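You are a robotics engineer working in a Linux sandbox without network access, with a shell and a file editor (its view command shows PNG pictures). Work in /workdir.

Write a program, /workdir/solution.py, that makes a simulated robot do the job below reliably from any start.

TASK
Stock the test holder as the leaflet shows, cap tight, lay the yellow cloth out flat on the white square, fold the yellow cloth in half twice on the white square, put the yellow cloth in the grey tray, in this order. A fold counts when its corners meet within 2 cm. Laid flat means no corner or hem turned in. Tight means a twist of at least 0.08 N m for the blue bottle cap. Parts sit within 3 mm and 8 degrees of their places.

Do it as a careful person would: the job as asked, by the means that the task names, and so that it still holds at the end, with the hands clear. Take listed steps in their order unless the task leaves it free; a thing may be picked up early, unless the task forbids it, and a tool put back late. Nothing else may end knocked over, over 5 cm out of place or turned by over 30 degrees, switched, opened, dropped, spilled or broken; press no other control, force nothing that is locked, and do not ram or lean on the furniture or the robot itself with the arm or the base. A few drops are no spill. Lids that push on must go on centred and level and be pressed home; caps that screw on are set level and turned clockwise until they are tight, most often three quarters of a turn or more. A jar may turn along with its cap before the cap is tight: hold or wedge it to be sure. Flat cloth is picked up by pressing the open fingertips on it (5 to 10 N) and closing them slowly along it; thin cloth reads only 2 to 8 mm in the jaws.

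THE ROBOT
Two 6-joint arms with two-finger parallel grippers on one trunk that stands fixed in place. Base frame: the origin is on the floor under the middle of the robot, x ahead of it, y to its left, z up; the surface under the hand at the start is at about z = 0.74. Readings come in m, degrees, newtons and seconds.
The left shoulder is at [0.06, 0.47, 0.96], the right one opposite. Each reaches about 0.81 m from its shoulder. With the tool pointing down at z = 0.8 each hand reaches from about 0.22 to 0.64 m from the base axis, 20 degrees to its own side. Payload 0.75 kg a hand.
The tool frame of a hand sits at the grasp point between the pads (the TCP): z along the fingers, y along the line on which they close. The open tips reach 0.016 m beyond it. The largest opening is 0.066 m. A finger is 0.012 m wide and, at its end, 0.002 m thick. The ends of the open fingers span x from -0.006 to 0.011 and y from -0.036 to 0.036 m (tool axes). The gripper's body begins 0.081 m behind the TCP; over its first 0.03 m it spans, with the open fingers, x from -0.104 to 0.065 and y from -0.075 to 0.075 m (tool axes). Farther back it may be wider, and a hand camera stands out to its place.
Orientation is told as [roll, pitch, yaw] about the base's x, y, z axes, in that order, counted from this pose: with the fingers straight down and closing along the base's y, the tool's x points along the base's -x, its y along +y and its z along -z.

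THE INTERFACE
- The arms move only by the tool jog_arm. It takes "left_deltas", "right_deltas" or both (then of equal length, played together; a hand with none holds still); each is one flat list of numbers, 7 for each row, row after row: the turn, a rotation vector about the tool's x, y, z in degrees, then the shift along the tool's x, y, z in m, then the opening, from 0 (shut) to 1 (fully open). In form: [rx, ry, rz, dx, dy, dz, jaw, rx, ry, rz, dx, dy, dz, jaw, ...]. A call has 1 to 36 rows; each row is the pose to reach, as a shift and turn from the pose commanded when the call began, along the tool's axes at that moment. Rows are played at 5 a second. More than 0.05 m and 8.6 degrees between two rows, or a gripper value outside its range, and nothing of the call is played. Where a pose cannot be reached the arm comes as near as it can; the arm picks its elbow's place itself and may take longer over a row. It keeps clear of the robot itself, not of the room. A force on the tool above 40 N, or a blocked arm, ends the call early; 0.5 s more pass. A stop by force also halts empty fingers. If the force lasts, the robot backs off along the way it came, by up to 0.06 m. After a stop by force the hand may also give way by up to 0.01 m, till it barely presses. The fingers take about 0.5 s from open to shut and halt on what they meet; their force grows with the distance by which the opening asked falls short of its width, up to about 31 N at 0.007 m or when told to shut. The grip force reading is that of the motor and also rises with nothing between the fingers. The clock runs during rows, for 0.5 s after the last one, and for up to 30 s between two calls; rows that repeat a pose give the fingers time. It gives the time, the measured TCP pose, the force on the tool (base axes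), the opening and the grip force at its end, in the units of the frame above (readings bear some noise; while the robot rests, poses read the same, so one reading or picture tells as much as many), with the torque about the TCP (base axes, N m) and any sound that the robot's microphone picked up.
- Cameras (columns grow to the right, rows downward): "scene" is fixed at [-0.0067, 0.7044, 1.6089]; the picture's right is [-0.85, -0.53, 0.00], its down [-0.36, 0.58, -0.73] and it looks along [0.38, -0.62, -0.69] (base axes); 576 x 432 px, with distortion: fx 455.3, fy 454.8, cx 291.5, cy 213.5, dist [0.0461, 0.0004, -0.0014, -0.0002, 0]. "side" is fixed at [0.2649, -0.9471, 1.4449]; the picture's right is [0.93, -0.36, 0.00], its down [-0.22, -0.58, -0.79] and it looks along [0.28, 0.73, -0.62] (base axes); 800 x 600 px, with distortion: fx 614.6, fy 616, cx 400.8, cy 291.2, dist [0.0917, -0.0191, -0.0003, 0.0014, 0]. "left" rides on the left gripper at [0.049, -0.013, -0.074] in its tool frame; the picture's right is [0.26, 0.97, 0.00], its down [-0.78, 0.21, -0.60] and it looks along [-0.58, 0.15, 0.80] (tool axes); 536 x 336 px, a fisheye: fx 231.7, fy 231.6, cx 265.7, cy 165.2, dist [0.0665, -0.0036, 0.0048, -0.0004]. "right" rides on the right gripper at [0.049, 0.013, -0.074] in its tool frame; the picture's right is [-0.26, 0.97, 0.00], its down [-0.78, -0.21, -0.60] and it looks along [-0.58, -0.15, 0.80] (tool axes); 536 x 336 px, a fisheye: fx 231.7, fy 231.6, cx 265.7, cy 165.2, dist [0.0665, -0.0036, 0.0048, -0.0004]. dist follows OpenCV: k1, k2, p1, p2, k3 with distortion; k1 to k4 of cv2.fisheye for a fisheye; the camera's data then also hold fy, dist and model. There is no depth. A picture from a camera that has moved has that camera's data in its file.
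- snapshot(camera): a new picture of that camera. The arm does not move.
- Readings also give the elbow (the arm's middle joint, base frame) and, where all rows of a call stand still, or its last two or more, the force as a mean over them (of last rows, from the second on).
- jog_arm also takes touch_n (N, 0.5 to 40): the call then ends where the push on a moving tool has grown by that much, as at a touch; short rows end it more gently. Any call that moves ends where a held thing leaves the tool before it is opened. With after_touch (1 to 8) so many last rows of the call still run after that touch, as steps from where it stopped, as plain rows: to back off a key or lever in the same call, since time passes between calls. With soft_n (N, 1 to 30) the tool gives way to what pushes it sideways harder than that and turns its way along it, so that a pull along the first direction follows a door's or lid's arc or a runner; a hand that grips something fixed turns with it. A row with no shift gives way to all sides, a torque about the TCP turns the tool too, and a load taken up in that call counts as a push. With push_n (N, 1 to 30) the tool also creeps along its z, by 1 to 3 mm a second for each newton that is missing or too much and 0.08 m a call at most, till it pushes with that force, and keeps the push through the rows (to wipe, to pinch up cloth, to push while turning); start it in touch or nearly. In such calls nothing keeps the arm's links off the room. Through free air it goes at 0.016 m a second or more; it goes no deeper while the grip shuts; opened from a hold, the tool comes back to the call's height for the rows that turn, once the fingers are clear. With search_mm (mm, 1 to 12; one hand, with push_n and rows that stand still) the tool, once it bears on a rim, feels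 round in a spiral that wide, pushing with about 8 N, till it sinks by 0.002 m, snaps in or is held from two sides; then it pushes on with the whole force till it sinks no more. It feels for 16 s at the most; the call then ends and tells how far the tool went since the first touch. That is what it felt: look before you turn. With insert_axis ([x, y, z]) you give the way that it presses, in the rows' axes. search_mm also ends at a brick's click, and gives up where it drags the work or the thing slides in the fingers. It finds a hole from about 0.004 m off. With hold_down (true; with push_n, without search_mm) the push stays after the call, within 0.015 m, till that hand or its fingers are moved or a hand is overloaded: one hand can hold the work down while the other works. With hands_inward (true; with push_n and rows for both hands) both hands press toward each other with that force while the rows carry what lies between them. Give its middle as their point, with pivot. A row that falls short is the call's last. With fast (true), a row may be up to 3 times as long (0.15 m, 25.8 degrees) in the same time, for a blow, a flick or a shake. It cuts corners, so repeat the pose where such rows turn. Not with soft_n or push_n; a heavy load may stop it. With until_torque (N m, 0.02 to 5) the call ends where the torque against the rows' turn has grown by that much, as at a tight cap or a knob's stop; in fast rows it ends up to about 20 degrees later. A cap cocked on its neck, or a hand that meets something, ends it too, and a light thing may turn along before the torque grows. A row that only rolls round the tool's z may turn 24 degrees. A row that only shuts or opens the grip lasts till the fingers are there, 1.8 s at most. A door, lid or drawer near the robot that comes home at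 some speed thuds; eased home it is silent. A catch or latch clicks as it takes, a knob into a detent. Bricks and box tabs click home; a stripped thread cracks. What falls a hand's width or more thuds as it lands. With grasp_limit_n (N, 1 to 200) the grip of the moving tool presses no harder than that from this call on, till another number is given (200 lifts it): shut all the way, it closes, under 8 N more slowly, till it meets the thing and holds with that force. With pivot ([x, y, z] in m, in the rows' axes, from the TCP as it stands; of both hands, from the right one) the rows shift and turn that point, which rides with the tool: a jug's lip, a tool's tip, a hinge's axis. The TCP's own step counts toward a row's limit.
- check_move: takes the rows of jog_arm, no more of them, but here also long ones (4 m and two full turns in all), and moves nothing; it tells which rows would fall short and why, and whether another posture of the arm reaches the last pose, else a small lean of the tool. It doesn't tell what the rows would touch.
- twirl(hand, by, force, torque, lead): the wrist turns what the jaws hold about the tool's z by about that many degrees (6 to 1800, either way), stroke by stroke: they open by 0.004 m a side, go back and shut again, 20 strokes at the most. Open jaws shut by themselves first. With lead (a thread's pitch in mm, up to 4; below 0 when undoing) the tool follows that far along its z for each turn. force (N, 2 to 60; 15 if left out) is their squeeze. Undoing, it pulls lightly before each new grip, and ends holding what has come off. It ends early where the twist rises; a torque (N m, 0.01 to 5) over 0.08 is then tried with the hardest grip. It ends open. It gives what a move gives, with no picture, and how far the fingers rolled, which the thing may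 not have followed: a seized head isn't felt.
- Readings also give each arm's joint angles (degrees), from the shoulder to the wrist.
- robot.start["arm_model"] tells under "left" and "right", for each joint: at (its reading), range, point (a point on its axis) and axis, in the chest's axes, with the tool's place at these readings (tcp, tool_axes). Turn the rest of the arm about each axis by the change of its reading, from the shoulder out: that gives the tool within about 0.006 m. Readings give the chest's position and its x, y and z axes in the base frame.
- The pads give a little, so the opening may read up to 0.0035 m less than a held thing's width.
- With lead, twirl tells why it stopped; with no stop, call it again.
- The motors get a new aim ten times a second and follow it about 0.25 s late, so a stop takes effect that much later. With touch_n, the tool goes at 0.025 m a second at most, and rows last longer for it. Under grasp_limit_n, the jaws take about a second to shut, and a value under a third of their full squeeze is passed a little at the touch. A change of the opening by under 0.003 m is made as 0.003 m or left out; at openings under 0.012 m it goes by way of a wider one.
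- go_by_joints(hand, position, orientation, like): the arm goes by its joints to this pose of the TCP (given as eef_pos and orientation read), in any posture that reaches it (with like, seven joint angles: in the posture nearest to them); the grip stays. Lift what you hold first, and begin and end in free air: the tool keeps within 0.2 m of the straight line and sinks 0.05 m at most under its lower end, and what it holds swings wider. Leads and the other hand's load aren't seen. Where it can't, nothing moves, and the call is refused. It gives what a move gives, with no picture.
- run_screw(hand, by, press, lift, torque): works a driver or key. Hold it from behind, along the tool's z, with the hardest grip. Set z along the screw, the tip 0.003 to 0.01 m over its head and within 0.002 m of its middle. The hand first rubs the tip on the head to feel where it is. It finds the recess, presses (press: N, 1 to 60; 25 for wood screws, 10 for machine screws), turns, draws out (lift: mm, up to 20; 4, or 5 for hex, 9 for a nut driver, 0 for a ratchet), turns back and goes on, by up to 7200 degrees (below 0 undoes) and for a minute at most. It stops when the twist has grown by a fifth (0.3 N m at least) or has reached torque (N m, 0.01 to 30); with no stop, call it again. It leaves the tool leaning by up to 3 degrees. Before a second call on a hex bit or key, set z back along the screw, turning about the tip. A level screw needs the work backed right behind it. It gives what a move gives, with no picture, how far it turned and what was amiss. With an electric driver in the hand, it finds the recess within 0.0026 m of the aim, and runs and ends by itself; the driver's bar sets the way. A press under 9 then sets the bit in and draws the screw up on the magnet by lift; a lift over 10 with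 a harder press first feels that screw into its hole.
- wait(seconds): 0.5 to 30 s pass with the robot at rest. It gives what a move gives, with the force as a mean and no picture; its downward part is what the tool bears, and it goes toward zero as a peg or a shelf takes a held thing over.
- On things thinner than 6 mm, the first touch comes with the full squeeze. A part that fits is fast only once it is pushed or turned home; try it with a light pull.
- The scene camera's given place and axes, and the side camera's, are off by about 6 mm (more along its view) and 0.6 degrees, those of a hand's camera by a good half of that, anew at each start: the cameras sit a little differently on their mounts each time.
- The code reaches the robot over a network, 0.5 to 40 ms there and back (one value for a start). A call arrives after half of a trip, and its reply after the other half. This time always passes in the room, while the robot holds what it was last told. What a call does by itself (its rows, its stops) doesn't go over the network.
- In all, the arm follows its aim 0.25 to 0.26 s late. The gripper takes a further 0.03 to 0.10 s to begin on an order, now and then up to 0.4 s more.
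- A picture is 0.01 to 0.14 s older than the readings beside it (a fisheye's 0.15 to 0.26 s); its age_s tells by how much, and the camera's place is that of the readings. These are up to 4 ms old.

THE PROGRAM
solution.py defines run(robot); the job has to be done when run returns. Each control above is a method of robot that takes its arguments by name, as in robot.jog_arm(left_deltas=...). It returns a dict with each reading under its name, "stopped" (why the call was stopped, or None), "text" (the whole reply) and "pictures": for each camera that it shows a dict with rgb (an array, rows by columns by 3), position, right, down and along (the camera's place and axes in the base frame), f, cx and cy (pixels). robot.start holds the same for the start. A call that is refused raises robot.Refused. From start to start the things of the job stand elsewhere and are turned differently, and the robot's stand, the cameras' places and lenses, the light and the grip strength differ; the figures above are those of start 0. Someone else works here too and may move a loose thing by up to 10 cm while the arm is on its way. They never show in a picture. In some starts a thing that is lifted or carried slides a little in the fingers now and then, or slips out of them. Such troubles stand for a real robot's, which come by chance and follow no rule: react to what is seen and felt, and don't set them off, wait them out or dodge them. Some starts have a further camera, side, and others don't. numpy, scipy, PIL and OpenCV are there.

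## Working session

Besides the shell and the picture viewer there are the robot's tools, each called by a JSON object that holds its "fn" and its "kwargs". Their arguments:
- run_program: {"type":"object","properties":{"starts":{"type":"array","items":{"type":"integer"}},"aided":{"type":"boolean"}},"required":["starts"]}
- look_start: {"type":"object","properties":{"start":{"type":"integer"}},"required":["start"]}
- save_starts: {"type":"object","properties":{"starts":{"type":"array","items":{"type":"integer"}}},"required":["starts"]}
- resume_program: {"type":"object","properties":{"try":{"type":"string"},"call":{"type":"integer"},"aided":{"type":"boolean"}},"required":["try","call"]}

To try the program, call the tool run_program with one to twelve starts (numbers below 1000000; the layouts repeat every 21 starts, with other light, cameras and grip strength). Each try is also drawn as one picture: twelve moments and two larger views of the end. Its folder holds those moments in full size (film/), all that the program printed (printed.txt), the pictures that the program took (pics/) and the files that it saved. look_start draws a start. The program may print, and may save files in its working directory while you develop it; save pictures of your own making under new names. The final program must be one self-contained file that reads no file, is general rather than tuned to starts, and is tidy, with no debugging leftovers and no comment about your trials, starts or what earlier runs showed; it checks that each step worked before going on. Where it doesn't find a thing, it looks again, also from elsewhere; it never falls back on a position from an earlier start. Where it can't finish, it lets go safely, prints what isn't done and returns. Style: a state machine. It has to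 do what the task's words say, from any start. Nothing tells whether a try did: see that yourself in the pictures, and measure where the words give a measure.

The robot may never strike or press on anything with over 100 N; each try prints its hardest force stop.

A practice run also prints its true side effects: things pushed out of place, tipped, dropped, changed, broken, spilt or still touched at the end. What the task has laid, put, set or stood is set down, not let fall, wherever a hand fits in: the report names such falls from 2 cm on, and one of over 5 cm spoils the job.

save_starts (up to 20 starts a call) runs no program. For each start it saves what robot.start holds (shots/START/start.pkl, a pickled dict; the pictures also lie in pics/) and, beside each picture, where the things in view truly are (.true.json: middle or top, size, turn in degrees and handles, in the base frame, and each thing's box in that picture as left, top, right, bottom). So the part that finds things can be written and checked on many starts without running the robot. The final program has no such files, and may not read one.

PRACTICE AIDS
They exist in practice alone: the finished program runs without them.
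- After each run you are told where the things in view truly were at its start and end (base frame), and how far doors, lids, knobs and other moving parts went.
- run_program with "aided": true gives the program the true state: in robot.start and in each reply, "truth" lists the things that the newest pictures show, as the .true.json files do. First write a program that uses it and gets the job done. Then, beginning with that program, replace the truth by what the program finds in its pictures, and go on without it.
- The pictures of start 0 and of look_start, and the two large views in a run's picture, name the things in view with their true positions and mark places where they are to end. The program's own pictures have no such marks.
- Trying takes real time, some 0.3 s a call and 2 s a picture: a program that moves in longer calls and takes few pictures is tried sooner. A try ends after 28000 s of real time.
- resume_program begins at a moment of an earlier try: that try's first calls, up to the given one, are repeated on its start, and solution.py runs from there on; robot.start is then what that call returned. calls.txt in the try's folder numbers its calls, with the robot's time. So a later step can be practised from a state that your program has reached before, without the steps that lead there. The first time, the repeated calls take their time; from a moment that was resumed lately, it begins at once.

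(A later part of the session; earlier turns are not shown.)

{"fn": "run_program", "kwargs": {"starts": [117,118,119,120,121,122,123,124,125,127,133,134], "aided": true}}

```text
start 117: the program ran to its end; ended at 2149 s after 1530 calls; force stops 0; side effects: wj cell2 is still touched; wj brush is still touched; picture: runs/067_start117/film.png
truly, at the start (base frame, m): cleaner bottle middle [0.423, 0.107, 0.776], turned 155.0 degrees; black loupe middle [0.574, -0.07, 0.755], turned -97.0 degrees; orange brush middle [0.618, 0.092, 0.745], turned -144.0 degrees; green test cell middle [0.657, -0.089, 0.765], turned 81.0 degrees; green test cell middle [0.53, -0.062, 0.765], turned -113.0 degrees; green test cell middle [0.575, 0.009, 0.765], turned 152.0 degrees; blue bottle cap middle [0.548, 0.053, 0.747], turned -167.0 degrees; yellow cloth middle [0.326, -0.004, 0.759], its own corners [[0.277, 0.09, 0.741], [0.265, -0.003, 0.741], [0.275, -0.083, 0.741], [0.416, -0.004, 0.74]], 28% lying open; white square top [0.435, 0.29, 0.74], turned -90.0 degrees; grey tray top [0.344, -0.216, 0.743], turned -89.0 degrees; grey tray middle [0.344, -0.216, 0.751], turned -89.0 degrees; silver power switch middle [0.305, -0.386, 0.757], turned -90.0 degrees; green safe speaker middle [0.347, -0.386, 0.756], turned -90.0 degrees; silver power switch middle [0.305, -0.422, 0.757], turned -90.0 degrees; green safe speaker middle [0.347, -0.422, 0.756], turned -90.0 degrees; white parts board middle [0.325, -0.44, 0.747], turned -90.0 degrees
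truly, at the end (base frame, m): cleaner bottle middle [0.531, -0.194, 0.782], turned -35.0 degrees; black loupe middle [0.538, -0.241, 0.761], turned 31.0 degrees; orange brush middle [0.502, -0.241, 0.794], turned -170.0 degrees; green test cell middle [0.509, -0.275, 0.771], turned -148.0 degrees; green test cell middle [0.353, -0.051, 0.765], turned -145.0 degrees; green test cell middle [0.551, -0.285, 0.809], turned 96.0 degrees; blue bottle cap middle [0.531, -0.194, 0.815], turned 62.0 degrees; yellow cloth middle [0.443, 0.145, 0.762], its own corners [[0.43, 0.177, 0.74], [0.404, 0.098, 0.741], [0.405, 0.076, 0.747], [0.486, 0.171, 0.741]], 19% lying open; white square top [0.435, 0.29, 0.74], turned -90.0 degrees; grey tray top [0.344, -0.216, 0.743], turned -89.0 degrees; grey tray middle [0.344, -0.216, 0.751], turned -89.0 degrees; green safe speaker middle [0.347, -0.386, 0.756], turned -90.0 degrees; green safe speaker middle [0.347, -0.422, 0.756], turned -90.0 degrees; silver power switch middle [0.305, -0.386, 0.757], turned -90.0 degrees; green safe speaker middle [0.347, -0.458, 0.756], turned -90.0 degrees; white parts board middle [0.325, -0.44, 0.747], turned -90.0 degrees

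start 118: the program ran to its end; ended at 2157 s after 1106 calls; force stops 0; side effects: none; picture: runs/067_start118/film.png
truly, at the start (base frame, m): cleaner bottle middle [0.643, -0.404, 0.776], turned -37.0 degrees; black loupe middle [0.618, 0.021, 0.755], turned 108.0 degrees; orange brush middle [0.621, -0.13, 0.745], turned 144.0 degrees; green test cell middle [0.505, -0.318, 0.765], turned -17.0 degrees; green test cell middle [0.553, -0.302, 0.765], turned -105.0 degrees; green test cell middle [0.499, -0.147, 0.765], turned 49.0 degrees; blue bottle cap middle [0.439, -0.139, 0.747], turned -59.0 degrees; yellow cloth middle [0.326, -0.176, 0.756], its own corners [[0.301, -0.089, 0.741], [0.253, -0.193, 0.745], [0.298, -0.258, 0.741], [0.417, -0.181, 0.74]], 28% lying open; white square top [0.435, 0.09, 0.74], turned -90.0 degrees; grey tray top [0.359, -0.455, 0.743], turned -92.0 degrees; grey tray middle [0.359, -0.455, 0.751], turned -92.0 degrees; green safe speaker middle [0.347, -0.586, 0.756], turned -90.0 degrees; silver power switch middle [0.305, -0.586, 0.757], turned -90.0 degrees; green safe speaker middle [0.347, -0.622, 0.756], turned -90.0 degrees; silver power switch middle [0.305, -0.622, 0.757], turned -90.0 degrees; white parts board middle [0.325, -0.64, 0.747], turned -90.0 degrees
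truly, at the end (base frame, m): cleaner bottle middle [0.531, -0.393, 0.782], turned 92.0 degrees; black loupe middle [0.538, -0.441, 0.761], turned -113.0 degrees; orange brush middle [0.501, -0.441, 0.794], turned -50.0 degrees; green test cell middle [0.509, -0.475, 0.771], turned -107.0 degrees; green test cell middle [0.541, -0.491, 0.771], turned -126.0 degrees; green test cell middle [0.509, -0.509, 0.771], turned -51.0 degrees; blue bottle cap middle [0.531, -0.393, 0.815], turned -19.0 degrees; yellow cloth middle [0.433, 0.104, 0.742], its own corners [[0.565, 0.153, 0.741], [0.556, 0.164, 0.741], [0.302, 0.161, 0.741], [0.308, 0.162, 0.741]], 51% lying open; white square top [0.435, 0.09, 0.74], turned -90.0 degrees; grey tray top [0.359, -0.455, 0.743], turned -92.0 degrees; green safe speaker middle [0.347, -0.586, 0.756], turned -90.0 degrees; silver power switch middle [0.305, -0.586, 0.757], turned -90.0 degrees; grey tray middle [0.359, -0.455, 0.751], turned -92.0 degrees; green safe speaker middle [0.347, -0.622, 0.756], turned -90.0 degrees; silver power switch middle [0.305, -0.622, 0.757], turned -90.0 degrees; green safe speaker middle [0.347, -0.658, 0.756], turned -90.0 degrees

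start 119: the program ran to its end; ended at 1897 s after 1212 calls; force stops 0; side effects: none; picture: runs/067_start119/film.png
truly, at the start (base frame, m): cleaner bottle middle [0.62, -0.134, 0.776], turned 95.0 degrees; black loupe middle [0.568, -0.022, 0.755], turned -55.0 degrees; orange brush middle [0.63, 0.132, 0.745], turned 143.0 degrees; green test cell middle [0.585, 0.063, 0.765], turned -113.0 degrees; green test cell middle [0.573, -0.08, 0.765], turned -6.0 degrees; green test cell middle [0.618, -0.248, 0.765], turned 86.0 degrees; blue bottle cap middle [0.422, 0.119, 0.747], turned 139.0 degrees; yellow cloth middle [0.371, -0.02, 0.758], its own corners [[0.343, 0.065, 0.741], [0.296, -0.027, 0.741], [0.349, -0.087, 0.741], [0.435, -0.058, 0.741]], 28% lying open; white square top [0.435, 0.29, 0.74], turned -90.0 degrees; grey tray top [0.366, -0.241, 0.743], turned -96.0 degrees; grey tray middle [0.366, -0.241, 0.751], turned -96.0 degrees; green safe speaker middle [0.347, -0.386, 0.756], turned -90.0 degrees; silver power switch middle [0.305, -0.386, 0.757], turned -90.0 degrees; green safe speaker middle [0.347, -0.422, 0.756], turned -90.0 degrees; silver power switch middle [0.305, -0.422, 0.757], turned -90.0 degrees; white parts board middle [0.325, -0.44, 0.747], turned -90.0 degrees
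truly, at the end (base frame, m): cleaner bottle middle [0.531, -0.193, 0.782], turned 154.0 degrees; black loupe middle [0.568, -0.022, 0.755], turned -55.0 degrees; orange brush middle [0.63, 0.132, 0.745], turned 143.0 degrees; green test cell middle [0.585, 0.063, 0.765], turned -113.0 degrees; green test cell middle [0.573, -0.08, 0.765], turned -6.0 degrees; green test cell middle [0.618, -0.248, 0.765], turned 86.0 degrees; blue bottle cap middle [0.502, -0.103, 0.747], turned 58.0 degrees; yellow cloth middle [0.371, -0.02, 0.758], its own corners [[0.343, 0.065, 0.741], [0.296, -0.027, 0.741], [0.349, -0.087, 0.741], [0.435, -0.058, 0.741]], 28% lying open; white square top [0.435, 0.29, 0.74], turned -90.0 degrees; grey tray top [0.366, -0.241, 0.743], turned -96.0 degrees; blue t-shirt middle [0.505, 0.617, 0.757], its own corners (two of the hem, then the upper outer ends) [[0.35, 0.439, 0.767], [0.602, 0.561, 0.796], [0.644, 0.61, 0.799], [0.304, 0.741, 0.744]], the middle of its top edge [0.587, 0.737, 0.757], 30% lying open; grey tray middle [0.366, -0.241, 0.751], turned -96.0 degrees; leaflet middle [0.789, -0.113, 0.873], turned -89.0 degrees

start 120: the program ran to its end; ended at 2075 s after 1343 calls; force stops 0; side effects: wj cell0 is still touched; picture: runs/067_start120/film.png
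truly, at the start (base frame, m): cleaner bottle middle [0.625, -0.287, 0.776], turned 125.0 degrees; black loupe middle [0.651, -0.17, 0.755], turned -129.0 degrees; orange brush middle [0.664, 0.16, 0.745], turned -149.0 degrees; green test cell middle [0.649, -0.062, 0.765], turned -21.0 degrees; green test cell middle [0.489, 0.051, 0.765], turned 126.0 degrees; green test cell middle [0.586, -0.075, 0.765], turned -27.0 degrees; blue bottle cap middle [0.57, 0.007, 0.747], turned -134.0 degrees; yellow cloth middle [0.355, -0.017, 0.76], its own corners [[0.33, 0.058, 0.741], [0.283, -0.035, 0.741], [0.31, -0.116, 0.741], [0.432, -0.044, 0.741]], 29% lying open; white square top [0.435, 0.29, 0.74], turned -90.0 degrees; grey tray top [0.37, -0.237, 0.743], turned -96.0 degrees; grey tray middle [0.37, -0.237, 0.751], turned -96.0 degrees; silver power switch middle [0.305, -0.386, 0.757], turned -90.0 degrees; green safe speaker middle [0.347, -0.386, 0.756], turned -90.0 degrees; silver power switch middle [0.305, -0.422, 0.757], turned -90.0 degrees; green safe speaker middle [0.347, -0.422, 0.756], turned -90.0 degrees; white parts board middle [0.325, -0.44, 0.747], turned -90.0 degrees
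truly, at the end (base frame, m): cleaner bottle middle [0.531, -0.193, 0.782], turned -88.0 degrees; black loupe middle [0.537, -0.241, 0.761], turned -29.0 degrees; orange brush middle [0.502, -0.241, 0.794], turned -99.0 degrees; green test cell middle [0.638, -0.048, 0.766], turned -32.0 degrees; green test cell middle [0.489, 0.051, 0.765], turned 126.0 degrees; green test cell middle [0.509, -0.275, 0.771], turned 133.0 degrees; blue bottle cap middle [0.531, -0.193, 0.815], turned -20.0 degrees; yellow cloth middle [0.355, -0.017, 0.76], its own corners [[0.33, 0.058, 0.741], [0.283, -0.035, 0.741], [0.31, -0.116, 0.741], [0.432, -0.044, 0.741]], 29% lying open; white square top [0.435, 0.29, 0.74], turned -90.0 degrees; grey tray top [0.37, -0.237, 0.743], turned -96.0 degrees; leaflet middle [0.811, -0.119, 0.873], turned -89.0 degrees; blue t-shirt middle [0.505, 0.617, 0.757], its own corners (two of the hem, then the upper outer ends) [[0.35, 0.439, 0.767], [0.602, 0.561, 0.796], [0.644, 0.61, 0.799], [0.304, 0.741, 0.744]], the middle of its top edge [0.587, 0.737, 0.757], 30% lying open; grey tray middle [0.37, -0.237, 0.751], turned -96.0 degrees; green safe speaker middle [0.347, -0.386, 0.756], turned -90.0 degrees

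start 121: the program ran to its end; ended at 989 s after 669 calls; force stops 0; side effects: none; picture: runs/067_start121/film.png
truly, at the start (base frame, m): cleaner bottle middle [0.605, 0.042, 0.776], turned -97.0 degrees; black loupe middle [0.566, -0.04, 0.755], turned -123.0 degrees; orange brush middle [0.526, -0.176, 0.745], turned -163.0 degrees; green test cell middle [0.636, -0.341, 0.765], turned 168.0 degrees; green test cell middle [0.668, -0.265, 0.765], turned 13.0 degrees; green test cell middle [0.605, -0.249, 0.765], turned -104.0 degrees; blue bottle cap middle [0.612, -0.21, 0.747], turned -96.0 degrees; yellow cloth middle [0.423, -0.118, 0.757], its own corners [[0.381, -0.038, 0.741], [0.351, -0.106, 0.741], [0.357, -0.192, 0.742], [0.519, -0.118, 0.741]], 34% lying open; white square top [0.435, 0.14, 0.74], turned -90.0 degrees; grey tray top [0.366, -0.378, 0.743], turned -86.0 degrees; grey tray middle [0.366, -0.378, 0.751], turned -86.0 degrees; green safe speaker middle [0.347, -0.536, 0.756], turned -90.0 degrees; silver power switch middle [0.305, -0.536, 0.757], turned -90.0 degrees; green safe speaker middle [0.347, -0.572, 0.756], turned -90.0 degrees; silver power switch middle [0.305, -0.572, 0.757], turned -90.0 degrees; white parts board middle [0.325, -0.59, 0.747], turned -90.0 degrees
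truly, at the end (base frame, m): cleaner bottle middle [0.53, -0.343, 0.782], turned 100.0 degrees; black loupe middle [0.538, -0.391, 0.761], turned -43.0 degrees; orange brush middle [0.501, -0.391, 0.794], turned 126.0 degrees; green test cell middle [0.509, -0.426, 0.771], turned 27.0 degrees; green test cell middle [0.509, -0.459, 0.771], turned 93.0 degrees; green test cell middle [0.541, -0.441, 0.771], turned 138.0 degrees; blue bottle cap middle [0.53, -0.343, 0.815], turned 44.0 degrees; yellow cloth middle [0.363, -0.368, 0.748], its own corners [[0.311, -0.301, 0.745], [0.311, -0.301, 0.751], [0.324, -0.297, 0.754], [0.326, -0.3, 0.753]], 27% lying open; white square top [0.435, 0.14, 0.74], turned -90.0 degrees; grey tray top [0.366, -0.378, 0.743], turned -86.0 degrees; green safe speaker middle [0.347, -0.536, 0.756], turned -90.0 degrees; silver power switch middle [0.305, -0.536, 0.757], turned -90.0 degrees; green safe speaker middle [0.347, -0.572, 0.756], turned -90.0 degrees; silver power switch middle [0.305, -0.572, 0.757], turned -90.0 degrees; green safe speaker middle [0.347, -0.608, 0.756], turned -90.0 degrees; silver power switch middle [0.305, -0.608, 0.757], turned -90.0 degrees

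start 122: the program ran to its end; ended at 1404 s after 844 calls; force stops 0; side effects: none; picture: runs/067_start122/film.png
truly, at the start (base frame, m): cleaner bottle middle [0.572, -0.107, 0.776], turned 79.0 degrees; black loupe middle [0.518, -0.3, 0.755], turned -3.0 degrees; orange brush middle [0.579, -0.196, 0.745], turned -164.0 degrees; green test cell middle [0.571, -0.294, 0.765], turned 42.0 degrees; green test cell middle [0.657, -0.187, 0.765], turned -159.0 degrees; green test cell middle [0.662, -0.395, 0.765], turned -113.0 degrees; blue bottle cap middle [0.62, -0.387, 0.747], turned -159.0 degrees; yellow cloth middle [0.33, -0.18, 0.76], its own corners [[0.309, -0.111, 0.741], [0.261, -0.184, 0.741], [0.305, -0.255, 0.741], [0.412, -0.165, 0.74]], 26% lying open; white square top [0.435, 0.09, 0.74], turned -90.0 degrees; grey tray top [0.341, -0.456, 0.743], turned -91.0 degrees; grey tray middle [0.341, -0.456, 0.751], turned -91.0 degrees; green safe speaker middle [0.347, -0.586, 0.756], turned -90.0 degrees; silver power switch middle [0.305, -0.586, 0.757], turned -90.0 degrees; green safe speaker middle [0.347, -0.622, 0.756], turned -90.0 degrees; silver power switch middle [0.305, -0.622, 0.757], turned -90.0 degrees; green safe speaker middle [0.347, -0.658, 0.756], turned -90.0 degrees
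truly, at the end (base frame, m): cleaner bottle middle [0.531, -0.394, 0.782], turned -177.0 degrees; black loupe middle [0.537, -0.441, 0.761], turned -73.0 degrees; orange brush middle [0.501, -0.441, 0.794], turned -74.0 degrees; green test cell middle [0.541, -0.491, 0.771], turned 21.0 degrees; green test cell middle [0.509, -0.509, 0.771], turned 60.0 degrees; green test cell middle [0.509, -0.475, 0.771], turned 86.0 degrees; blue bottle cap middle [0.531, -0.394, 0.815], turned -176.0 degrees; yellow cloth middle [0.433, 0.106, 0.744], its own corners [[0.307, 0.15, 0.755], [0.549, 0.16, 0.756], [0.566, 0.153, 0.741], [0.321, 0.165, 0.741]], 47% lying open; white square top [0.435, 0.09, 0.74], turned -90.0 degrees; grey tray top [0.341, -0.456, 0.743], turned -91.0 degrees; blue t-shirt middle [0.505, 0.417, 0.757], its own corners (two of the hem, then the upper outer ends) [[0.35, 0.239, 0.767], [0.602, 0.361, 0.796], [0.644, 0.41, 0.799], [0.304, 0.541, 0.744]], the middle of its top edge [0.587, 0.537, 0.757], 30% lying open; folded blue t-shirt middle [0.454, 0.736, 0.769], turned -89.0 degrees; folded blue t-shirt middle [0.459, 0.742, 0.75], turned -91.0 degrees; yellow box middle [0.7, 0.645, 0.752], turned -86.0 degrees

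start 123: the program ran to its end; ended at 858 s after 567 calls; force stops 0; side effects: none; picture: runs/067_start123/film.png
truly, at the start (base frame, m): cleaner bottle middle [0.423, -0.111, 0.776], turned -80.0 degrees; black loupe middle [0.596, -0.335, 0.755], turned -140.0 degrees; orange brush middle [0.666, -0.169, 0.745], turned 165.0 degrees; green test cell middle [0.593, -0.194, 0.765], turned 135.0 degrees; green test cell middle [0.661, -0.248, 0.765], turned -134.0 degrees; green test cell middle [0.576, -0.157, 0.765], turned 48.0 degrees; blue bottle cap middle [0.549, -0.276, 0.747], turned 136.0 degrees; yellow cloth middle [0.358, -0.22, 0.757], its own corners [[0.351, -0.138, 0.741], [0.29, -0.207, 0.741], [0.312, -0.292, 0.741], [0.442, -0.264, 0.741]], 29% lying open; white square top [0.435, 0.09, 0.74], turned -90.0 degrees; grey tray top [0.348, -0.413, 0.743], turned -88.0 degrees; grey tray middle [0.348, -0.413, 0.751], turned -88.0 degrees; green safe speaker middle [0.347, -0.586, 0.756], turned -90.0 degrees; silver power switch middle [0.305, -0.586, 0.757], turned -90.0 degrees; green safe speaker middle [0.347, -0.622, 0.756], turned -90.0 degrees; silver power switch middle [0.305, -0.622, 0.757], turned -90.0 degrees; white parts board middle [0.325, -0.64, 0.747], turned -90.0 degrees
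truly, at the end (base frame, m): cleaner bottle middle [0.532, -0.393, 0.782], turned -161.0 degrees; black loupe middle [0.537, -0.442, 0.761], turned 130.0 degrees; orange brush middle [0.501, -0.441, 0.794], turned -179.0 degrees; green test cell middle [0.541, -0.491, 0.771], turned -14.0 degrees; green test cell middle [0.508, -0.475, 0.771], turned 21.0 degrees; green test cell middle [0.509, -0.508, 0.771], turned -42.0 degrees; blue bottle cap middle [0.532, -0.393, 0.815], turned -105.0 degrees; yellow cloth middle [0.344, -0.413, 0.748], its own corners [[0.296, -0.342, 0.745], [0.292, -0.343, 0.745], [0.305, -0.337, 0.75], [0.338, -0.435, 0.751]], 27% lying open; white square top [0.435, 0.09, 0.74], turned -90.0 degrees; grey tray top [0.348, -0.413, 0.743], turned -88.0 degrees; green safe speaker middle [0.347, -0.586, 0.756], turned -90.0 degrees; silver power switch middle [0.305, -0.586, 0.757], turned -90.0 degrees; green safe speaker middle [0.347, -0.622, 0.756], turned -90.0 degrees; silver power switch middle [0.305, -0.622, 0.757], turned -90.0 degrees; grey tray middle [0.348, -0.413, 0.751], turned -88.0 degrees; green safe speaker middle [0.347, -0.658, 0.756], turned -90.0 degrees

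start 124: the program ran to its end; ended at 2115 s after 1134 calls; force stops 0; side effects: none; picture: runs/067_start124/film.png
truly, at the start (base frame, m): cleaner bottle middle [0.555, -0.217, 0.776], turned 129.0 degrees; black loupe middle [0.589, -0.155, 0.755], turned -96.0 degrees; orange brush middle [0.56, -0.006, 0.745], turned -159.0 degrees; green test cell middle [0.533, -0.093, 0.765], turned -2.0 degrees; green test cell middle [0.51, -0.023, 0.765], turned -43.0 degrees; green test cell middle [0.579, -0.096, 0.765], turned 149.0 degrees; blue bottle cap middle [0.634, -0.263, 0.747], turned -121.0 degrees; yellow cloth middle [0.373, -0.097, 0.755], its own corners [[0.326, -0.012, 0.741], [0.293, -0.106, 0.741], [0.338, -0.193, 0.742], [0.49, -0.081, 0.741]], 37% lying open; white square top [0.435, 0.19, 0.74], turned -90.0 degrees; grey tray top [0.379, -0.338, 0.743], turned -96.0 degrees; grey tray middle [0.379, -0.338, 0.751], turned -96.0 degrees; green safe speaker middle [0.347, -0.486, 0.756], turned -90.0 degrees; silver power switch middle [0.305, -0.486, 0.757], turned -90.0 degrees; green safe speaker middle [0.347, -0.522, 0.756], turned -90.0 degrees; silver power switch middle [0.305, -0.522, 0.757], turned -90.0 degrees; green safe speaker middle [0.347, -0.558, 0.756], turned -90.0 degrees
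truly, at the end (base frame, m): cleaner bottle middle [0.531, -0.293, 0.782], turned 59.0 degrees; black loupe middle [0.538, -0.341, 0.761], turned 52.0 degrees; orange brush middle [0.501, -0.341, 0.794], turned 95.0 degrees; green test cell middle [0.509, -0.376, 0.771], turned 170.0 degrees; green test cell middle [0.51, -0.409, 0.771], turned -26.0 degrees; green test cell middle [0.541, -0.392, 0.771], turned -49.0 degrees; blue bottle cap middle [0.531, -0.293, 0.815], turned -128.0 degrees; yellow cloth middle [0.431, 0.12, 0.742], its own corners [[0.556, 0.175, 0.744], [0.303, 0.173, 0.744], [0.305, 0.175, 0.742], [0.56, 0.178, 0.741]], 50% lying open; white square top [0.435, 0.19, 0.74], turned -90.0 degrees; grey tray top [0.379, -0.338, 0.743], turned -96.0 degrees; blue t-shirt middle [0.505, 0.517, 0.757], its own corners (two of the hem, then the upper outer ends) [[0.35, 0.339, 0.767], [0.602, 0.461, 0.796], [0.644, 0.51, 0.799], [0.304, 0.641, 0.744]], the middle of its top edge [0.587, 0.637, 0.757], 30% lying open; grey tray middle [0.379, -0.338, 0.751], turned -96.0 degrees

start 125: the program ran to its end; ended at 1763 s after 1304 calls; force stops 0; side effects: none; picture: runs/067_start125/film.png
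truly, at the start (base frame, m): cleaner bottle middle [0.651, -0.262, 0.776], turned 111.0 degrees; black loupe middle [0.642, -0.42, 0.755], turned -36.0 degrees; orange brush middle [0.651, -0.118, 0.745], turned -173.0 degrees; green test cell middle [0.54, -0.139, 0.765], turned 113.0 degrees; green test cell middle [0.542, -0.196, 0.765], turned 35.0 degrees; green test cell middle [0.524, -0.287, 0.765], turned -71.0 degrees; blue bottle cap middle [0.574, -0.263, 0.747], turned -92.0 degrees; yellow cloth middle [0.343, -0.18, 0.758], its own corners [[0.353, -0.098, 0.741], [0.293, -0.173, 0.741], [0.294, -0.266, 0.741], [0.431, -0.177, 0.741]], 28% lying open; white square top [0.435, 0.09, 0.74], turned -90.0 degrees; grey tray top [0.346, -0.416, 0.743], turned -87.0 degrees; grey tray middle [0.346, -0.416, 0.751], turned -87.0 degrees; green safe speaker middle [0.347, -0.586, 0.756], turned -90.0 degrees; silver power switch middle [0.305, -0.586, 0.757], turned -90.0 degrees; green safe speaker middle [0.347, -0.622, 0.756], turned -90.0 degrees; silver power switch middle [0.305, -0.622, 0.757], turned -90.0 degrees; white parts board middle [0.325, -0.64, 0.747], turned -90.0 degrees
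truly, at the end (base frame, m): cleaner bottle middle [0.531, -0.394, 0.782], turned 179.0 degrees; black loupe middle [0.536, -0.441, 0.761], turned 173.0 degrees; orange brush middle [0.501, -0.441, 0.794], turned 49.0 degrees; green test cell middle [0.579, -0.112, 0.747], turned 69.0 degrees; green test cell middle [0.508, -0.182, 0.747], turned 67.0 degrees; green test cell middle [0.509, -0.475, 0.771], turned -173.0 degrees; blue bottle cap middle [0.531, -0.394, 0.815], turned -15.0 degrees; yellow cloth middle [0.37, 0.136, 0.762], its own corners [[0.372, 0.149, 0.741], [0.354, 0.089, 0.741], [0.301, 0.087, 0.749], [0.397, 0.143, 0.742]], 17% lying open; white square top [0.435, 0.09, 0.74], turned -90.0 degrees; grey tray top [0.346, -0.416, 0.743], turned -87.0 degrees; green safe speaker middle [0.347, -0.586, 0.756], turned -90.0 degrees; silver power switch middle [0.305, -0.586, 0.757], turned -90.0 degrees; green safe speaker middle [0.347, -0.622, 0.756], turned -90.0 degrees; silver power switch middle [0.305, -0.622, 0.757], turned -90.0 degrees; grey tray middle [0.346, -0.416, 0.751], turned -87.0 degrees; green safe speaker middle [0.347, -0.658, 0.756], turned -90.0 degrees

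start 127: the program ran to its end; ended at 1940 s after 1046 calls; force stops 0; side effects: none; picture: runs/067_start127/film.png
truly, at the start (base frame, m): cleaner bottle middle [0.586, -0.096, 0.776], turned -33.0 degrees; black loupe middle [0.498, -0.082, 0.755], turned -76.0 degrees; orange brush middle [0.658, 0.141, 0.745], turned 175.0 degrees; green test cell middle [0.593, -0.278, 0.765], turned -64.0 degrees; green test cell middle [0.562, 0.115, 0.765], turned 105.0 degrees; green test cell middle [0.649, -0.166, 0.765], turned -7.0 degrees; blue bottle cap middle [0.578, -0.015, 0.747], turned 134.0 degrees; yellow cloth middle [0.405, 0.03, 0.759], its own corners [[0.364, 0.095, 0.741], [0.334, 0.008, 0.752], [0.403, -0.068, 0.741], [0.49, 0.042, 0.741]], 28% lying open; white square top [0.435, 0.29, 0.74], turned -90.0 degrees; grey tray top [0.363, -0.223, 0.743], turned -88.0 degrees; bare safe cover middle [0.355, -0.765, 0.749], turned -90.0 degrees; bare safe cover middle [0.355, -0.61, 0.749], turned -90.0 degrees; silver power switch middle [0.305, -0.494, 0.757], turned -90.0 degrees; green safe speaker middle [0.347, -0.494, 0.756], turned -90.0 degrees; silver power switch middle [0.305, -0.458, 0.757], turned -90.0 degrees; green safe speaker middle [0.347, -0.458, 0.756], turned -90.0 degrees
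truly, at the end (base frame, m): cleaner bottle middle [0.531, -0.192, 0.782], turned 151.0 degrees; black loupe middle [0.537, -0.241, 0.761], turned 122.0 degrees; orange brush middle [0.501, -0.241, 0.794], turned 156.0 degrees; green test cell middle [0.509, -0.276, 0.771], turned 16.0 degrees; green test cell middle [0.509, -0.31, 0.771], turned 36.0 degrees; green test cell middle [0.541, -0.29, 0.771], turned 66.0 degrees; blue bottle cap middle [0.531, -0.192, 0.815], turned 19.0 degrees; yellow cloth middle [0.433, 0.199, 0.742], its own corners [[0.565, 0.248, 0.741], [0.557, 0.249, 0.756], [0.304, 0.259, 0.741], [0.31, 0.265, 0.741]], 51% lying open; white square top [0.435, 0.29, 0.74], turned -90.0 degrees; grey tray top [0.363, -0.223, 0.743], turned -88.0 degrees; blue t-shirt middle [0.505, 0.617, 0.757], its own corners (two of the hem, then the upper outer ends) [[0.35, 0.439, 0.767], [0.602, 0.561, 0.796], [0.644, 0.61, 0.799], [0.304, 0.741, 0.744]], the middle of its top edge [0.587, 0.737, 0.757], 30% lying open; grey tray middle [0.363, -0.223, 0.751], turned -88.0 degrees

start 133: the program ran to its end; ended at 1331 s after 929 calls; force stops 0; side effects: none; picture: runs/067_start133/film.png
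truly, at the start (base frame, m): cleaner bottle middle [0.535, 0.044, 0.776], turned -6.0 degrees; black loupe middle [0.648, -0.158, 0.755], turned 10.0 degrees; orange brush middle [0.615, 0.121, 0.745], turned 168.0 degrees; green test cell middle [0.562, -0.136, 0.765], turned 77.0 degrees; green test cell middle [0.616, -0.233, 0.765], turned 146.0 degrees; green test cell middle [0.492, -0.155, 0.765], turned -34.0 degrees; blue bottle cap middle [0.708, 0.201, 0.747], turned 61.0 degrees; yellow cloth middle [0.37, 0.026, 0.755], its own corners [[0.317, 0.101, 0.741], [0.299, 0.003, 0.741], [0.351, -0.064, 0.741], [0.458, 0.054, 0.741]], 32% lying open; white square top [0.435, 0.29, 0.74], turned -90.0 degrees; grey tray top [0.369, -0.245, 0.743], turned -90.0 degrees; bare safe cover middle [0.355, -0.765, 0.749], turned -90.0 degrees; bare safe cover middle [0.355, -0.61, 0.749], turned -90.0 degrees; silver power switch middle [0.305, -0.494, 0.757], turned -90.0 degrees; green safe speaker middle [0.347, -0.494, 0.756], turned -90.0 degrees; bare safe cover middle [0.535, -0.765, 0.749], turned -90.0 degrees; silver power switch middle [0.305, -0.458, 0.757], turned -90.0 degrees
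truly, at the end (base frame, m): cleaner bottle middle [0.531, -0.193, 0.782], turned -144.0 degrees; black loupe middle [0.537, -0.241, 0.761], turned 89.0 degrees; orange brush middle [0.687, 0.104, 0.745], turned 168.0 degrees; green test cell middle [0.562, -0.136, 0.765], turned 77.0 degrees; green test cell middle [0.616, -0.233, 0.765], turned 146.0 degrees; green test cell middle [0.492, -0.155, 0.765], turned -34.0 degrees; blue bottle cap middle [0.531, -0.193, 0.815], turned 50.0 degrees; yellow cloth middle [0.452, 0.157, 0.758], its own corners [[0.452, 0.161, 0.743], [0.43, 0.064, 0.741], [0.484, 0.119, 0.746], [0.453, 0.182, 0.757]], 23% lying open; white square top [0.435, 0.29, 0.74], turned -90.0 degrees; grey tray top [0.369, -0.245, 0.743], turned -90.0 degrees; green safe speaker middle [0.347, -0.494, 0.756], turned -90.0 degrees; silver power switch middle [0.305, -0.494, 0.757], turned -90.0 degrees; green safe speaker middle [0.347, -0.458, 0.756], turned -90.0 degrees; silver power switch middle [0.305, -0.458, 0.757], turned -90.0 degrees; green safe speaker middle [0.347, -0.422, 0.756], turned -90.0 degrees; silver power switch middle [0.305, -0.422, 0.757], turned -90.0 degrees

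start 134: the program ran to its end; ended at 1572 s after 1044 calls; force stops 1, the hardest at 40 N; side effects: none; picture: runs/067_start134/film.png
truly, at the start (base frame, m): cleaner bottle middle [0.558, -0.158, 0.776], turned 9.0 degrees; black loupe middle [0.626, -0.383, 0.755], turned 43.0 degrees; orange brush middle [0.614, 0.062, 0.745], turned 151.0 degrees; green test cell middle [0.592, -0.101, 0.765], turned -90.0 degrees; green test cell middle [0.627, -0.272, 0.765], turned 44.0 degrees; green test cell middle [0.508, -0.202, 0.765], turned -108.0 degrees; blue bottle cap middle [0.619, -0.219, 0.747], turned 4.0 degrees; yellow cloth middle [0.371, -0.04, 0.764], its own corners [[0.355, 0.029, 0.741], [0.305, -0.061, 0.741], [0.345, -0.109, 0.746], [0.435, -0.011, 0.741]], 25% lying open; white square top [0.435, 0.19, 0.74], turned -90.0 degrees; grey tray top [0.369, -0.341, 0.743], turned -89.0 degrees; grey tray middle [0.369, -0.341, 0.751], turned -89.0 degrees; green safe speaker middle [0.347, -0.486, 0.756], turned -90.0 degrees; silver power switch middle [0.305, -0.486, 0.757], turned -90.0 degrees; green safe speaker middle [0.347, -0.522, 0.756], turned -90.0 degrees; silver power switch middle [0.305, -0.522, 0.757], turned -90.0 degrees
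truly, at the end (base frame, m): cleaner bottle middle [0.532, -0.293, 0.782], turned -152.0 degrees; black loupe middle [0.537, -0.341, 0.761], turned -17.0 degrees; orange brush middle [0.502, -0.341, 0.794], turned -179.0 degrees; green test cell middle [0.509, -0.409, 0.771], turned -180.0 degrees; green test cell middle [0.509, -0.375, 0.771], turned -116.0 degrees; green test cell middle [0.541, -0.39, 0.771], turned -127.0 degrees; blue bottle cap middle [0.532, -0.293, 0.815], turned -18.0 degrees; yellow cloth middle [0.371, -0.342, 0.751], its own corners [[0.312, -0.268, 0.745], [0.313, -0.27, 0.753], [0.342, -0.265, 0.751], [0.362, -0.391, 0.777]], 27% lying open; white square top [0.435, 0.19, 0.74], turned -90.0 degrees; grey tray top [0.369, -0.341, 0.743], turned -89.0 degrees; green safe speaker middle [0.347, -0.522, 0.756], turned -90.0 degrees; green safe speaker middle [0.347, -0.486, 0.756], turned -90.0 degrees; green safe speaker middle [0.347, -0.558, 0.756], turned -90.0 degrees; silver power switch middle [0.305, -0.522, 0.757], turned -90.0 degrees; silver power switch middle [0.305, -0.486, 0.757], turned -90.0 degrees; silver power switch middle [0.305, -0.558, 0.757], turned -90.0 degrees
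```

```bash
cd /workdir; for s in 119 133 120; do echo "=== $s"; grep -v "sits" runs/067_start$s/out.txt | sed -E 's/ +/ /g; s/, /,/g' | cut -c1-230 | awk '!/^ (took|closing|edge)/' | head -48; done
```

```text
=== 119
59 58.4 SURVEY bench 0.7407 sq [444,285] aim [424,263] tray [370,-244] seated 0 cell[622,-253,765] bottle[625,-139,777] cell[592,57,764] cell[578,-86,765] cap[429,116,748] loupe[574,-27,756] brush[638,126,744]90
59 58.4 bottle right [625,-139,777] direct lean [30,30] askew 0
 pick 0.84 [0.784] [ 0.752 -1.026 0.018]
 gripped [ 0.773 -0.237 -0.798] 0.0324
 hold 0.82 [ 0.138 0.693 -0.098] 2.1
 enter [ 1.315 -1.131 -5.861] [1.9 0.1 2.3]
 home [ 1.173 -1.188 1.943] [-4.9 -1.8 8. ]
79 98.8 cap left [429,116,748] [380,100,748] lean [0,0] askew 0
 pick 0.19 [0.067] [ 0.169 4.098 -0.002]
pick up: the cap is not where it was
FAULT 83 []
160 182.2 SURVEY bench 0.7407 sq [444,285] aim [424,263] tray [370,-244] seated 1 cell[622,-253,765] cell[592,57,764] cell[579,-85,765] loupe[574,-27,755] brush[638,126,744]90 cap[392,158,747]180
160 182.2 cap left [392,158,747] [320,160,753] lean [45,45] askew 0
 pick 0.6 [0.958] [ 1.605 -1.725 -0.024]
 gripped [ 0.675 0.019 -1.233] 0.0238
 hold 0.75 [ 0.463 -0.033 -0.68 ] 0.6
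176 235.8 cap left [320,160,753] [500,10,753] lean [20,20] askew 0
 pick 0.75 [0.966] [1.045 0.773 0.01 ]
 gripped [ 0.919 -1.339 -1.376] 0.0238
 hold 0.95 [-0.1 0.331 -0.381] 0.5
189 284.6 cap right [500,10,753] [500,-110,753] lean [21,20] askew 0
 pick 0.83 [0.987] [ 1.1 2.071 -0.011]
 gripped [-0.045 0.729 1.056] 0.0238
 hold 1.01 [ 0.634 1.156 -0.681] 0.7
204 336.2 cap right [500,-110,753] [350,190,748] lean [36,55] askew 0
 pick 0.84 [0.966] [-1.21 -2.535 0.006]
 gripped [-0.073 1.613 1.548] 0.0238
 hold 1.0 [ 0.079 0.339 -1.254] 0.7
219 392.3 cap left [350,190,748] [380,100,748] lean [0,0] askew 0
 pick 0.79 [0.927] [-1.624 0.891 0.013]
 gripped [-0.055 0.871 0.342] 0.0234
 hold 0.79 [ 0.741 -0.898 8.287] 0.8
236 418.5 cap right [380,100,748] [500,-110,748] lean [30,30] askew 0
 pick 0.82 [0.929] [2.232 0.434 0.024]
 gripped [ 0.384 -2.35 -2.304] 0.0238
 hold 0.58 [ 0.935 -0.356 -0.15 ] 0.1
254 450.0 cap right [500,-110,748] direct lean [0,0] askew 0
 pick 0.81 [0.986] [0.283 1.397 0.02 ]
 gripped [-2.58 -2.461 -3.418] 0.023
 hold 1.04 [-0.634 0.115 0.152] 0.4
 enter [1.66 1.586 2.259] [-5.7 -3.7 9. ]
 searched [0.508 1.19 2.736] [0.65 0.28 9.92]
 hold 1.05 [-0.051 0.129 0.063] 0.1
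 enter [0.903 0.783 2.537] [-2.4 -1.5 8.3]
 searched [1.549 1.723 2.29 ] [-0.19 -0.17 9.91]
 hold 1.05 [ 0.024 0.038 -0.002] 0.0
 enter [1.174 0.778 2.376] [-3. -1.8 11.7]
 searched [1.006 1.074 2.443] [-0.47 -0.43 9.92]
=== 133
59 57.8 SURVEY bench 0.7445 sq [434,288] aim [414,266] tray [368,-246] seated 0 cell[615,-233,769] cap[706,200,753] cell[561,-136,768] bottle[533,44,781] cell[491,-156,768] brush[613,120,750]90 loupe[647,-158,759]
59 57.8 bottle right [533,44,781] direct lean [30,30] askew 0
 pick 0.68 [0.784] [ 0.124 -0.848 0.031]
 gripped [-0.388 0.113 -1.356] 0.0325
 hold 0.81 [-0.373 -0.871 0.157] 1.7
 enter [-0.943 0.834 -6.409] [0.7 0.2 2.2]
 home [-0.464 1.211 2.71 ] [-1.4 -0.8 7.1]
80 110.0 cap left [706,200,753] [350,130,752] lean [45,45] askew 0
 pick 0.8 [0.986] [2.115 0.268 0.046]
 gripped [2.504 3.663 0.956] 0.0238
 hold 0.83 [1.187 0.045 3.142] 0.7
95 139.1 cap right [350,130,752] [470,-80,752] lean [30,30] askew 0
 pick 0.75 [0.988] [-1.976 0.363 -0.013]
 gripped [-0.073 1.011 0.626] 0.0237
 hold 0.97 [ 0.796 -0.849 0.027] 0.3
111 176.9 cap right [470,-80,752] direct lean [0,0] askew 0
 pick 0.78 [0.984] [ 0.546 0.816 -0.026]
 gripped [-1.725 -1.481 -3.676] 0.0231
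 hold 0.86 [-0.406 0.019 -1.207] 0.3
 enter [-0.507 -0.174 -4.691] [2. 0.7 4.7]
 twist 0.0 160 [0.12 0.13 0.13] [ 1.309 0.854 -0.903] 0.023
 twist 0.0 400 [0.11 0.1 0.1 ] [ 1.437 -0.464 -3.538] 0.023
 twist 6 597 [0.12 0.13 0.1 0.1 0.11 0.21 0.4 0.32] [ 0.383 0.641 -5.54 ] 0.023
159 232.9 loupe right [647,-158,759] direct lean [30,30] askew 0
 pick 0.44 [0.737] [-0.732 -1.188 0.012]
 gripped [-2.249 0.006 -4.183] 0.0238
 hold 0.71 [0.376 0.565 0.258] 1.1
 enter [ 0.032 -1.031 -7.405] [-6.9 -1. 2.6]
 home [ 0.364 -0.921 1.471] [-8.7 -2.8 7.9]
179 260.0 brush left [613,120,750] [350,130,749] lean [25,20] askew 0
 pick 0.0 [0.087] [-0.075 0.016 -0. ]
pick up: the brush is not where it was
FAULT 183 []
243 335.7 SURVEY bench 0.7445 sq [434,288] aim [414,266] tray [368,-246] seated 3 cell[561,-136,768] cell[615,-233,768] cell[491,-155,768] brush[685,103,750]90
the brush is out of reach
302 413.5 SURVEY bench 0.7445 sq [434,288] aim [414,266] tray [368,-246] seated 3 cell[615,-234,768] cell[561,-136,768] cell[492,-156,768] brush[688,103,748]90
the brush is out of reach
380 522.6 SURVEY bench 0.7445 sq [434,288] aim [414,266] tray [368,-246] seated 3 cell[615,-233,769] cell[492,-156,768] cell[561,-136,768] brush[687,103,749]90
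the brush is out of reach
439 597.7 SURVEY bench 0.7445 sq [434,288] aim [414,266] tray [368,-246] seated 3 cell[561,-136,768] cell[615,-233,769] cell[491,-155,768] brush[687,103,750]90
the brush is out of reach
518 711.8 SURVEY bench 0.7445 sq [434,288] aim [414,266] tray [368,-246] seated 3 cell[615,-233,768] cell[561,-136,768] cell[492,-156,768] brush[687,103,749]90
the brush is out of reach
577 789.9 SURVEY bench 0.7445 sq [434,288] aim [414,266] tray [368,-246] seated 3 cell[615,-233,768] cell[492,-156,768] cell[561,-136,769] brush[686,103,750]90
the brush is out of reach
655 901.6 SURVEY bench 0.7445 sq [434,288] aim [414,266] tray [368,-246] seated 3 cell[561,-136,768] cell[615,-233,768] cell[491,-155,768] brush[687,103,750]90
the brush is out of reach
714 980.9 SURVEY bench 0.7445 sq [434,288] aim [414,266] tray [368,-246] seated 3 cell[615,-233,768] cell[561,-136,768] cell[492,-156,767] brush[687,103,749]90
=== 120
59 60.5 SURVEY bench 0.7406 sq [432,290] aim [412,268] tray [367,-236] seated 0 cell[583,-74,765] bottle[622,-287,779] cell[647,-62,765] cell[487,52,764] cap[567,7,747] loupe[648,-170,757] brush[661,160,745]90
59 60.5 bottle right [622,-287,779] direct lean [15,15] askew 0
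 pick 0.79 [0.784] [0.818 0.276 0.025]
 gripped [-0.412 0.299 -1.665] 0.0328
 hold 0.96 [-0.826 0.606 -0.491] 1.6
 enter [-0.297 0.933 -6.861] [-5.6 -5.7 2. ]
 home [0.149 0.894 2.024] [-5.3 -4.2 5.9]
79 105.9 cap right [567,7,747] [500,-110,748] lean [45,45] askew 0
 pick 0.83 [0.987] [ 0.814 0.656 -0.003]
 gripped [-1.674 1.485 -0.167] 0.0238
 hold 0.93 [-0.73 0.569 0.783] 0.3
94 128.9 cap right [500,-110,748] direct lean [0,0] askew 0
 pick 0.77 [0.984] [-1.715 2.045 -0.045]
 gripped [-1.394 -2.108 -2.68 ] 0.0229
 hold 0.9 [ 0.512 1.05 -1.429] 0.2
 enter [ 0.689 0.282 -4.943] [2.4 1.5 1.7]
 twist 0.0 158 [0.11 0.1 ] [ 0.469 1.304 -0.422] 0.0229
 twist 0.0 400 [0.03 0.05 0.1 0.08] [ 0.496 1.549 -4.317] 0.0232
 twist 6 621 [0.09 0.12 0.1 0.09 0.08 0.2 0.18 0.41 0.11] [-2.532 4.184 -6.121] 0.0232
143 185.2 loupe right [648,-170,757] direct lean [30,30] askew 0
 pick 0.34 [0.667] [ 0.229 -0.428 0.012]
 gripped [2.099 0.473 1.264] 0.0235
 hold 0.56 [-0.038 0.2 -0.661] 0.0
 enter [ 1.474 -1.956 -6.642] [ 1.6 -0.1 1.7]
 home [ 1.785 -2.272 -0.538] [-0.7 -1. 4.7]
165 213.6 brush left [661,160,745] [500,-20,745] lean [35,36] askew 0
 pick 0.86 [0.953] [-0.674 -0.87 -0.018]
 gripped [-4.023 -3.211 -1.103] 0.0087
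 hold 1.0 [-0.722 -0.087 2.326] 0.6
180 240.5 brush right [500,-20,745] direct lean [45,45] askew 0
 pick 0.85 [0.891] [2.637 0.455 0.032]
 gripped [ 1.221 -2.596 -0.249] 0.0087
 hold 0.88 [ 0.164 0.445 -0.037] 0.7
 enter [-0.269 0.323 -7.112] [-0.3 -0.2 2.4]
 home [-0.857 -0.313 -0.068] [-11.1 -3.5 7.5]
202 273.7 cell right [583,-74,765] direct lean [30,30] askew 0
 pick 0.84 [0.779] [-0.107 -1.034 0.005]
 gripped [ 0.68 -0. -0.437] 0.0128
 hold 0.68 [-1.054 0.65 -2.804] 0.3
 enter [-0.835 -0.674 -7.224] [-4.8 -1. 2.2]
 home [-0.237 -0.991 -1.584] [1.7 0.5 2.7]
225 316.3 cell right [647,-62,765] direct lean [45,45] askew 0
 pick 0.55 [0.813] [ 0.379 -0.648 -0.013]
 gripped [ 1.28 0.788 -0.594] 0.0128
 hold 0.86 [ 1.242 -1.219 -1.8 ] 0.6
 enter [ 9.399 1.724 16.548] [-8.4 -7.1 22.1]
 searched [10.926 3.403 -0.848] [-2. -2.82 9.75]
 hold 0.91 [ 0.168 -0.125 -0.26 ] 0.2
```

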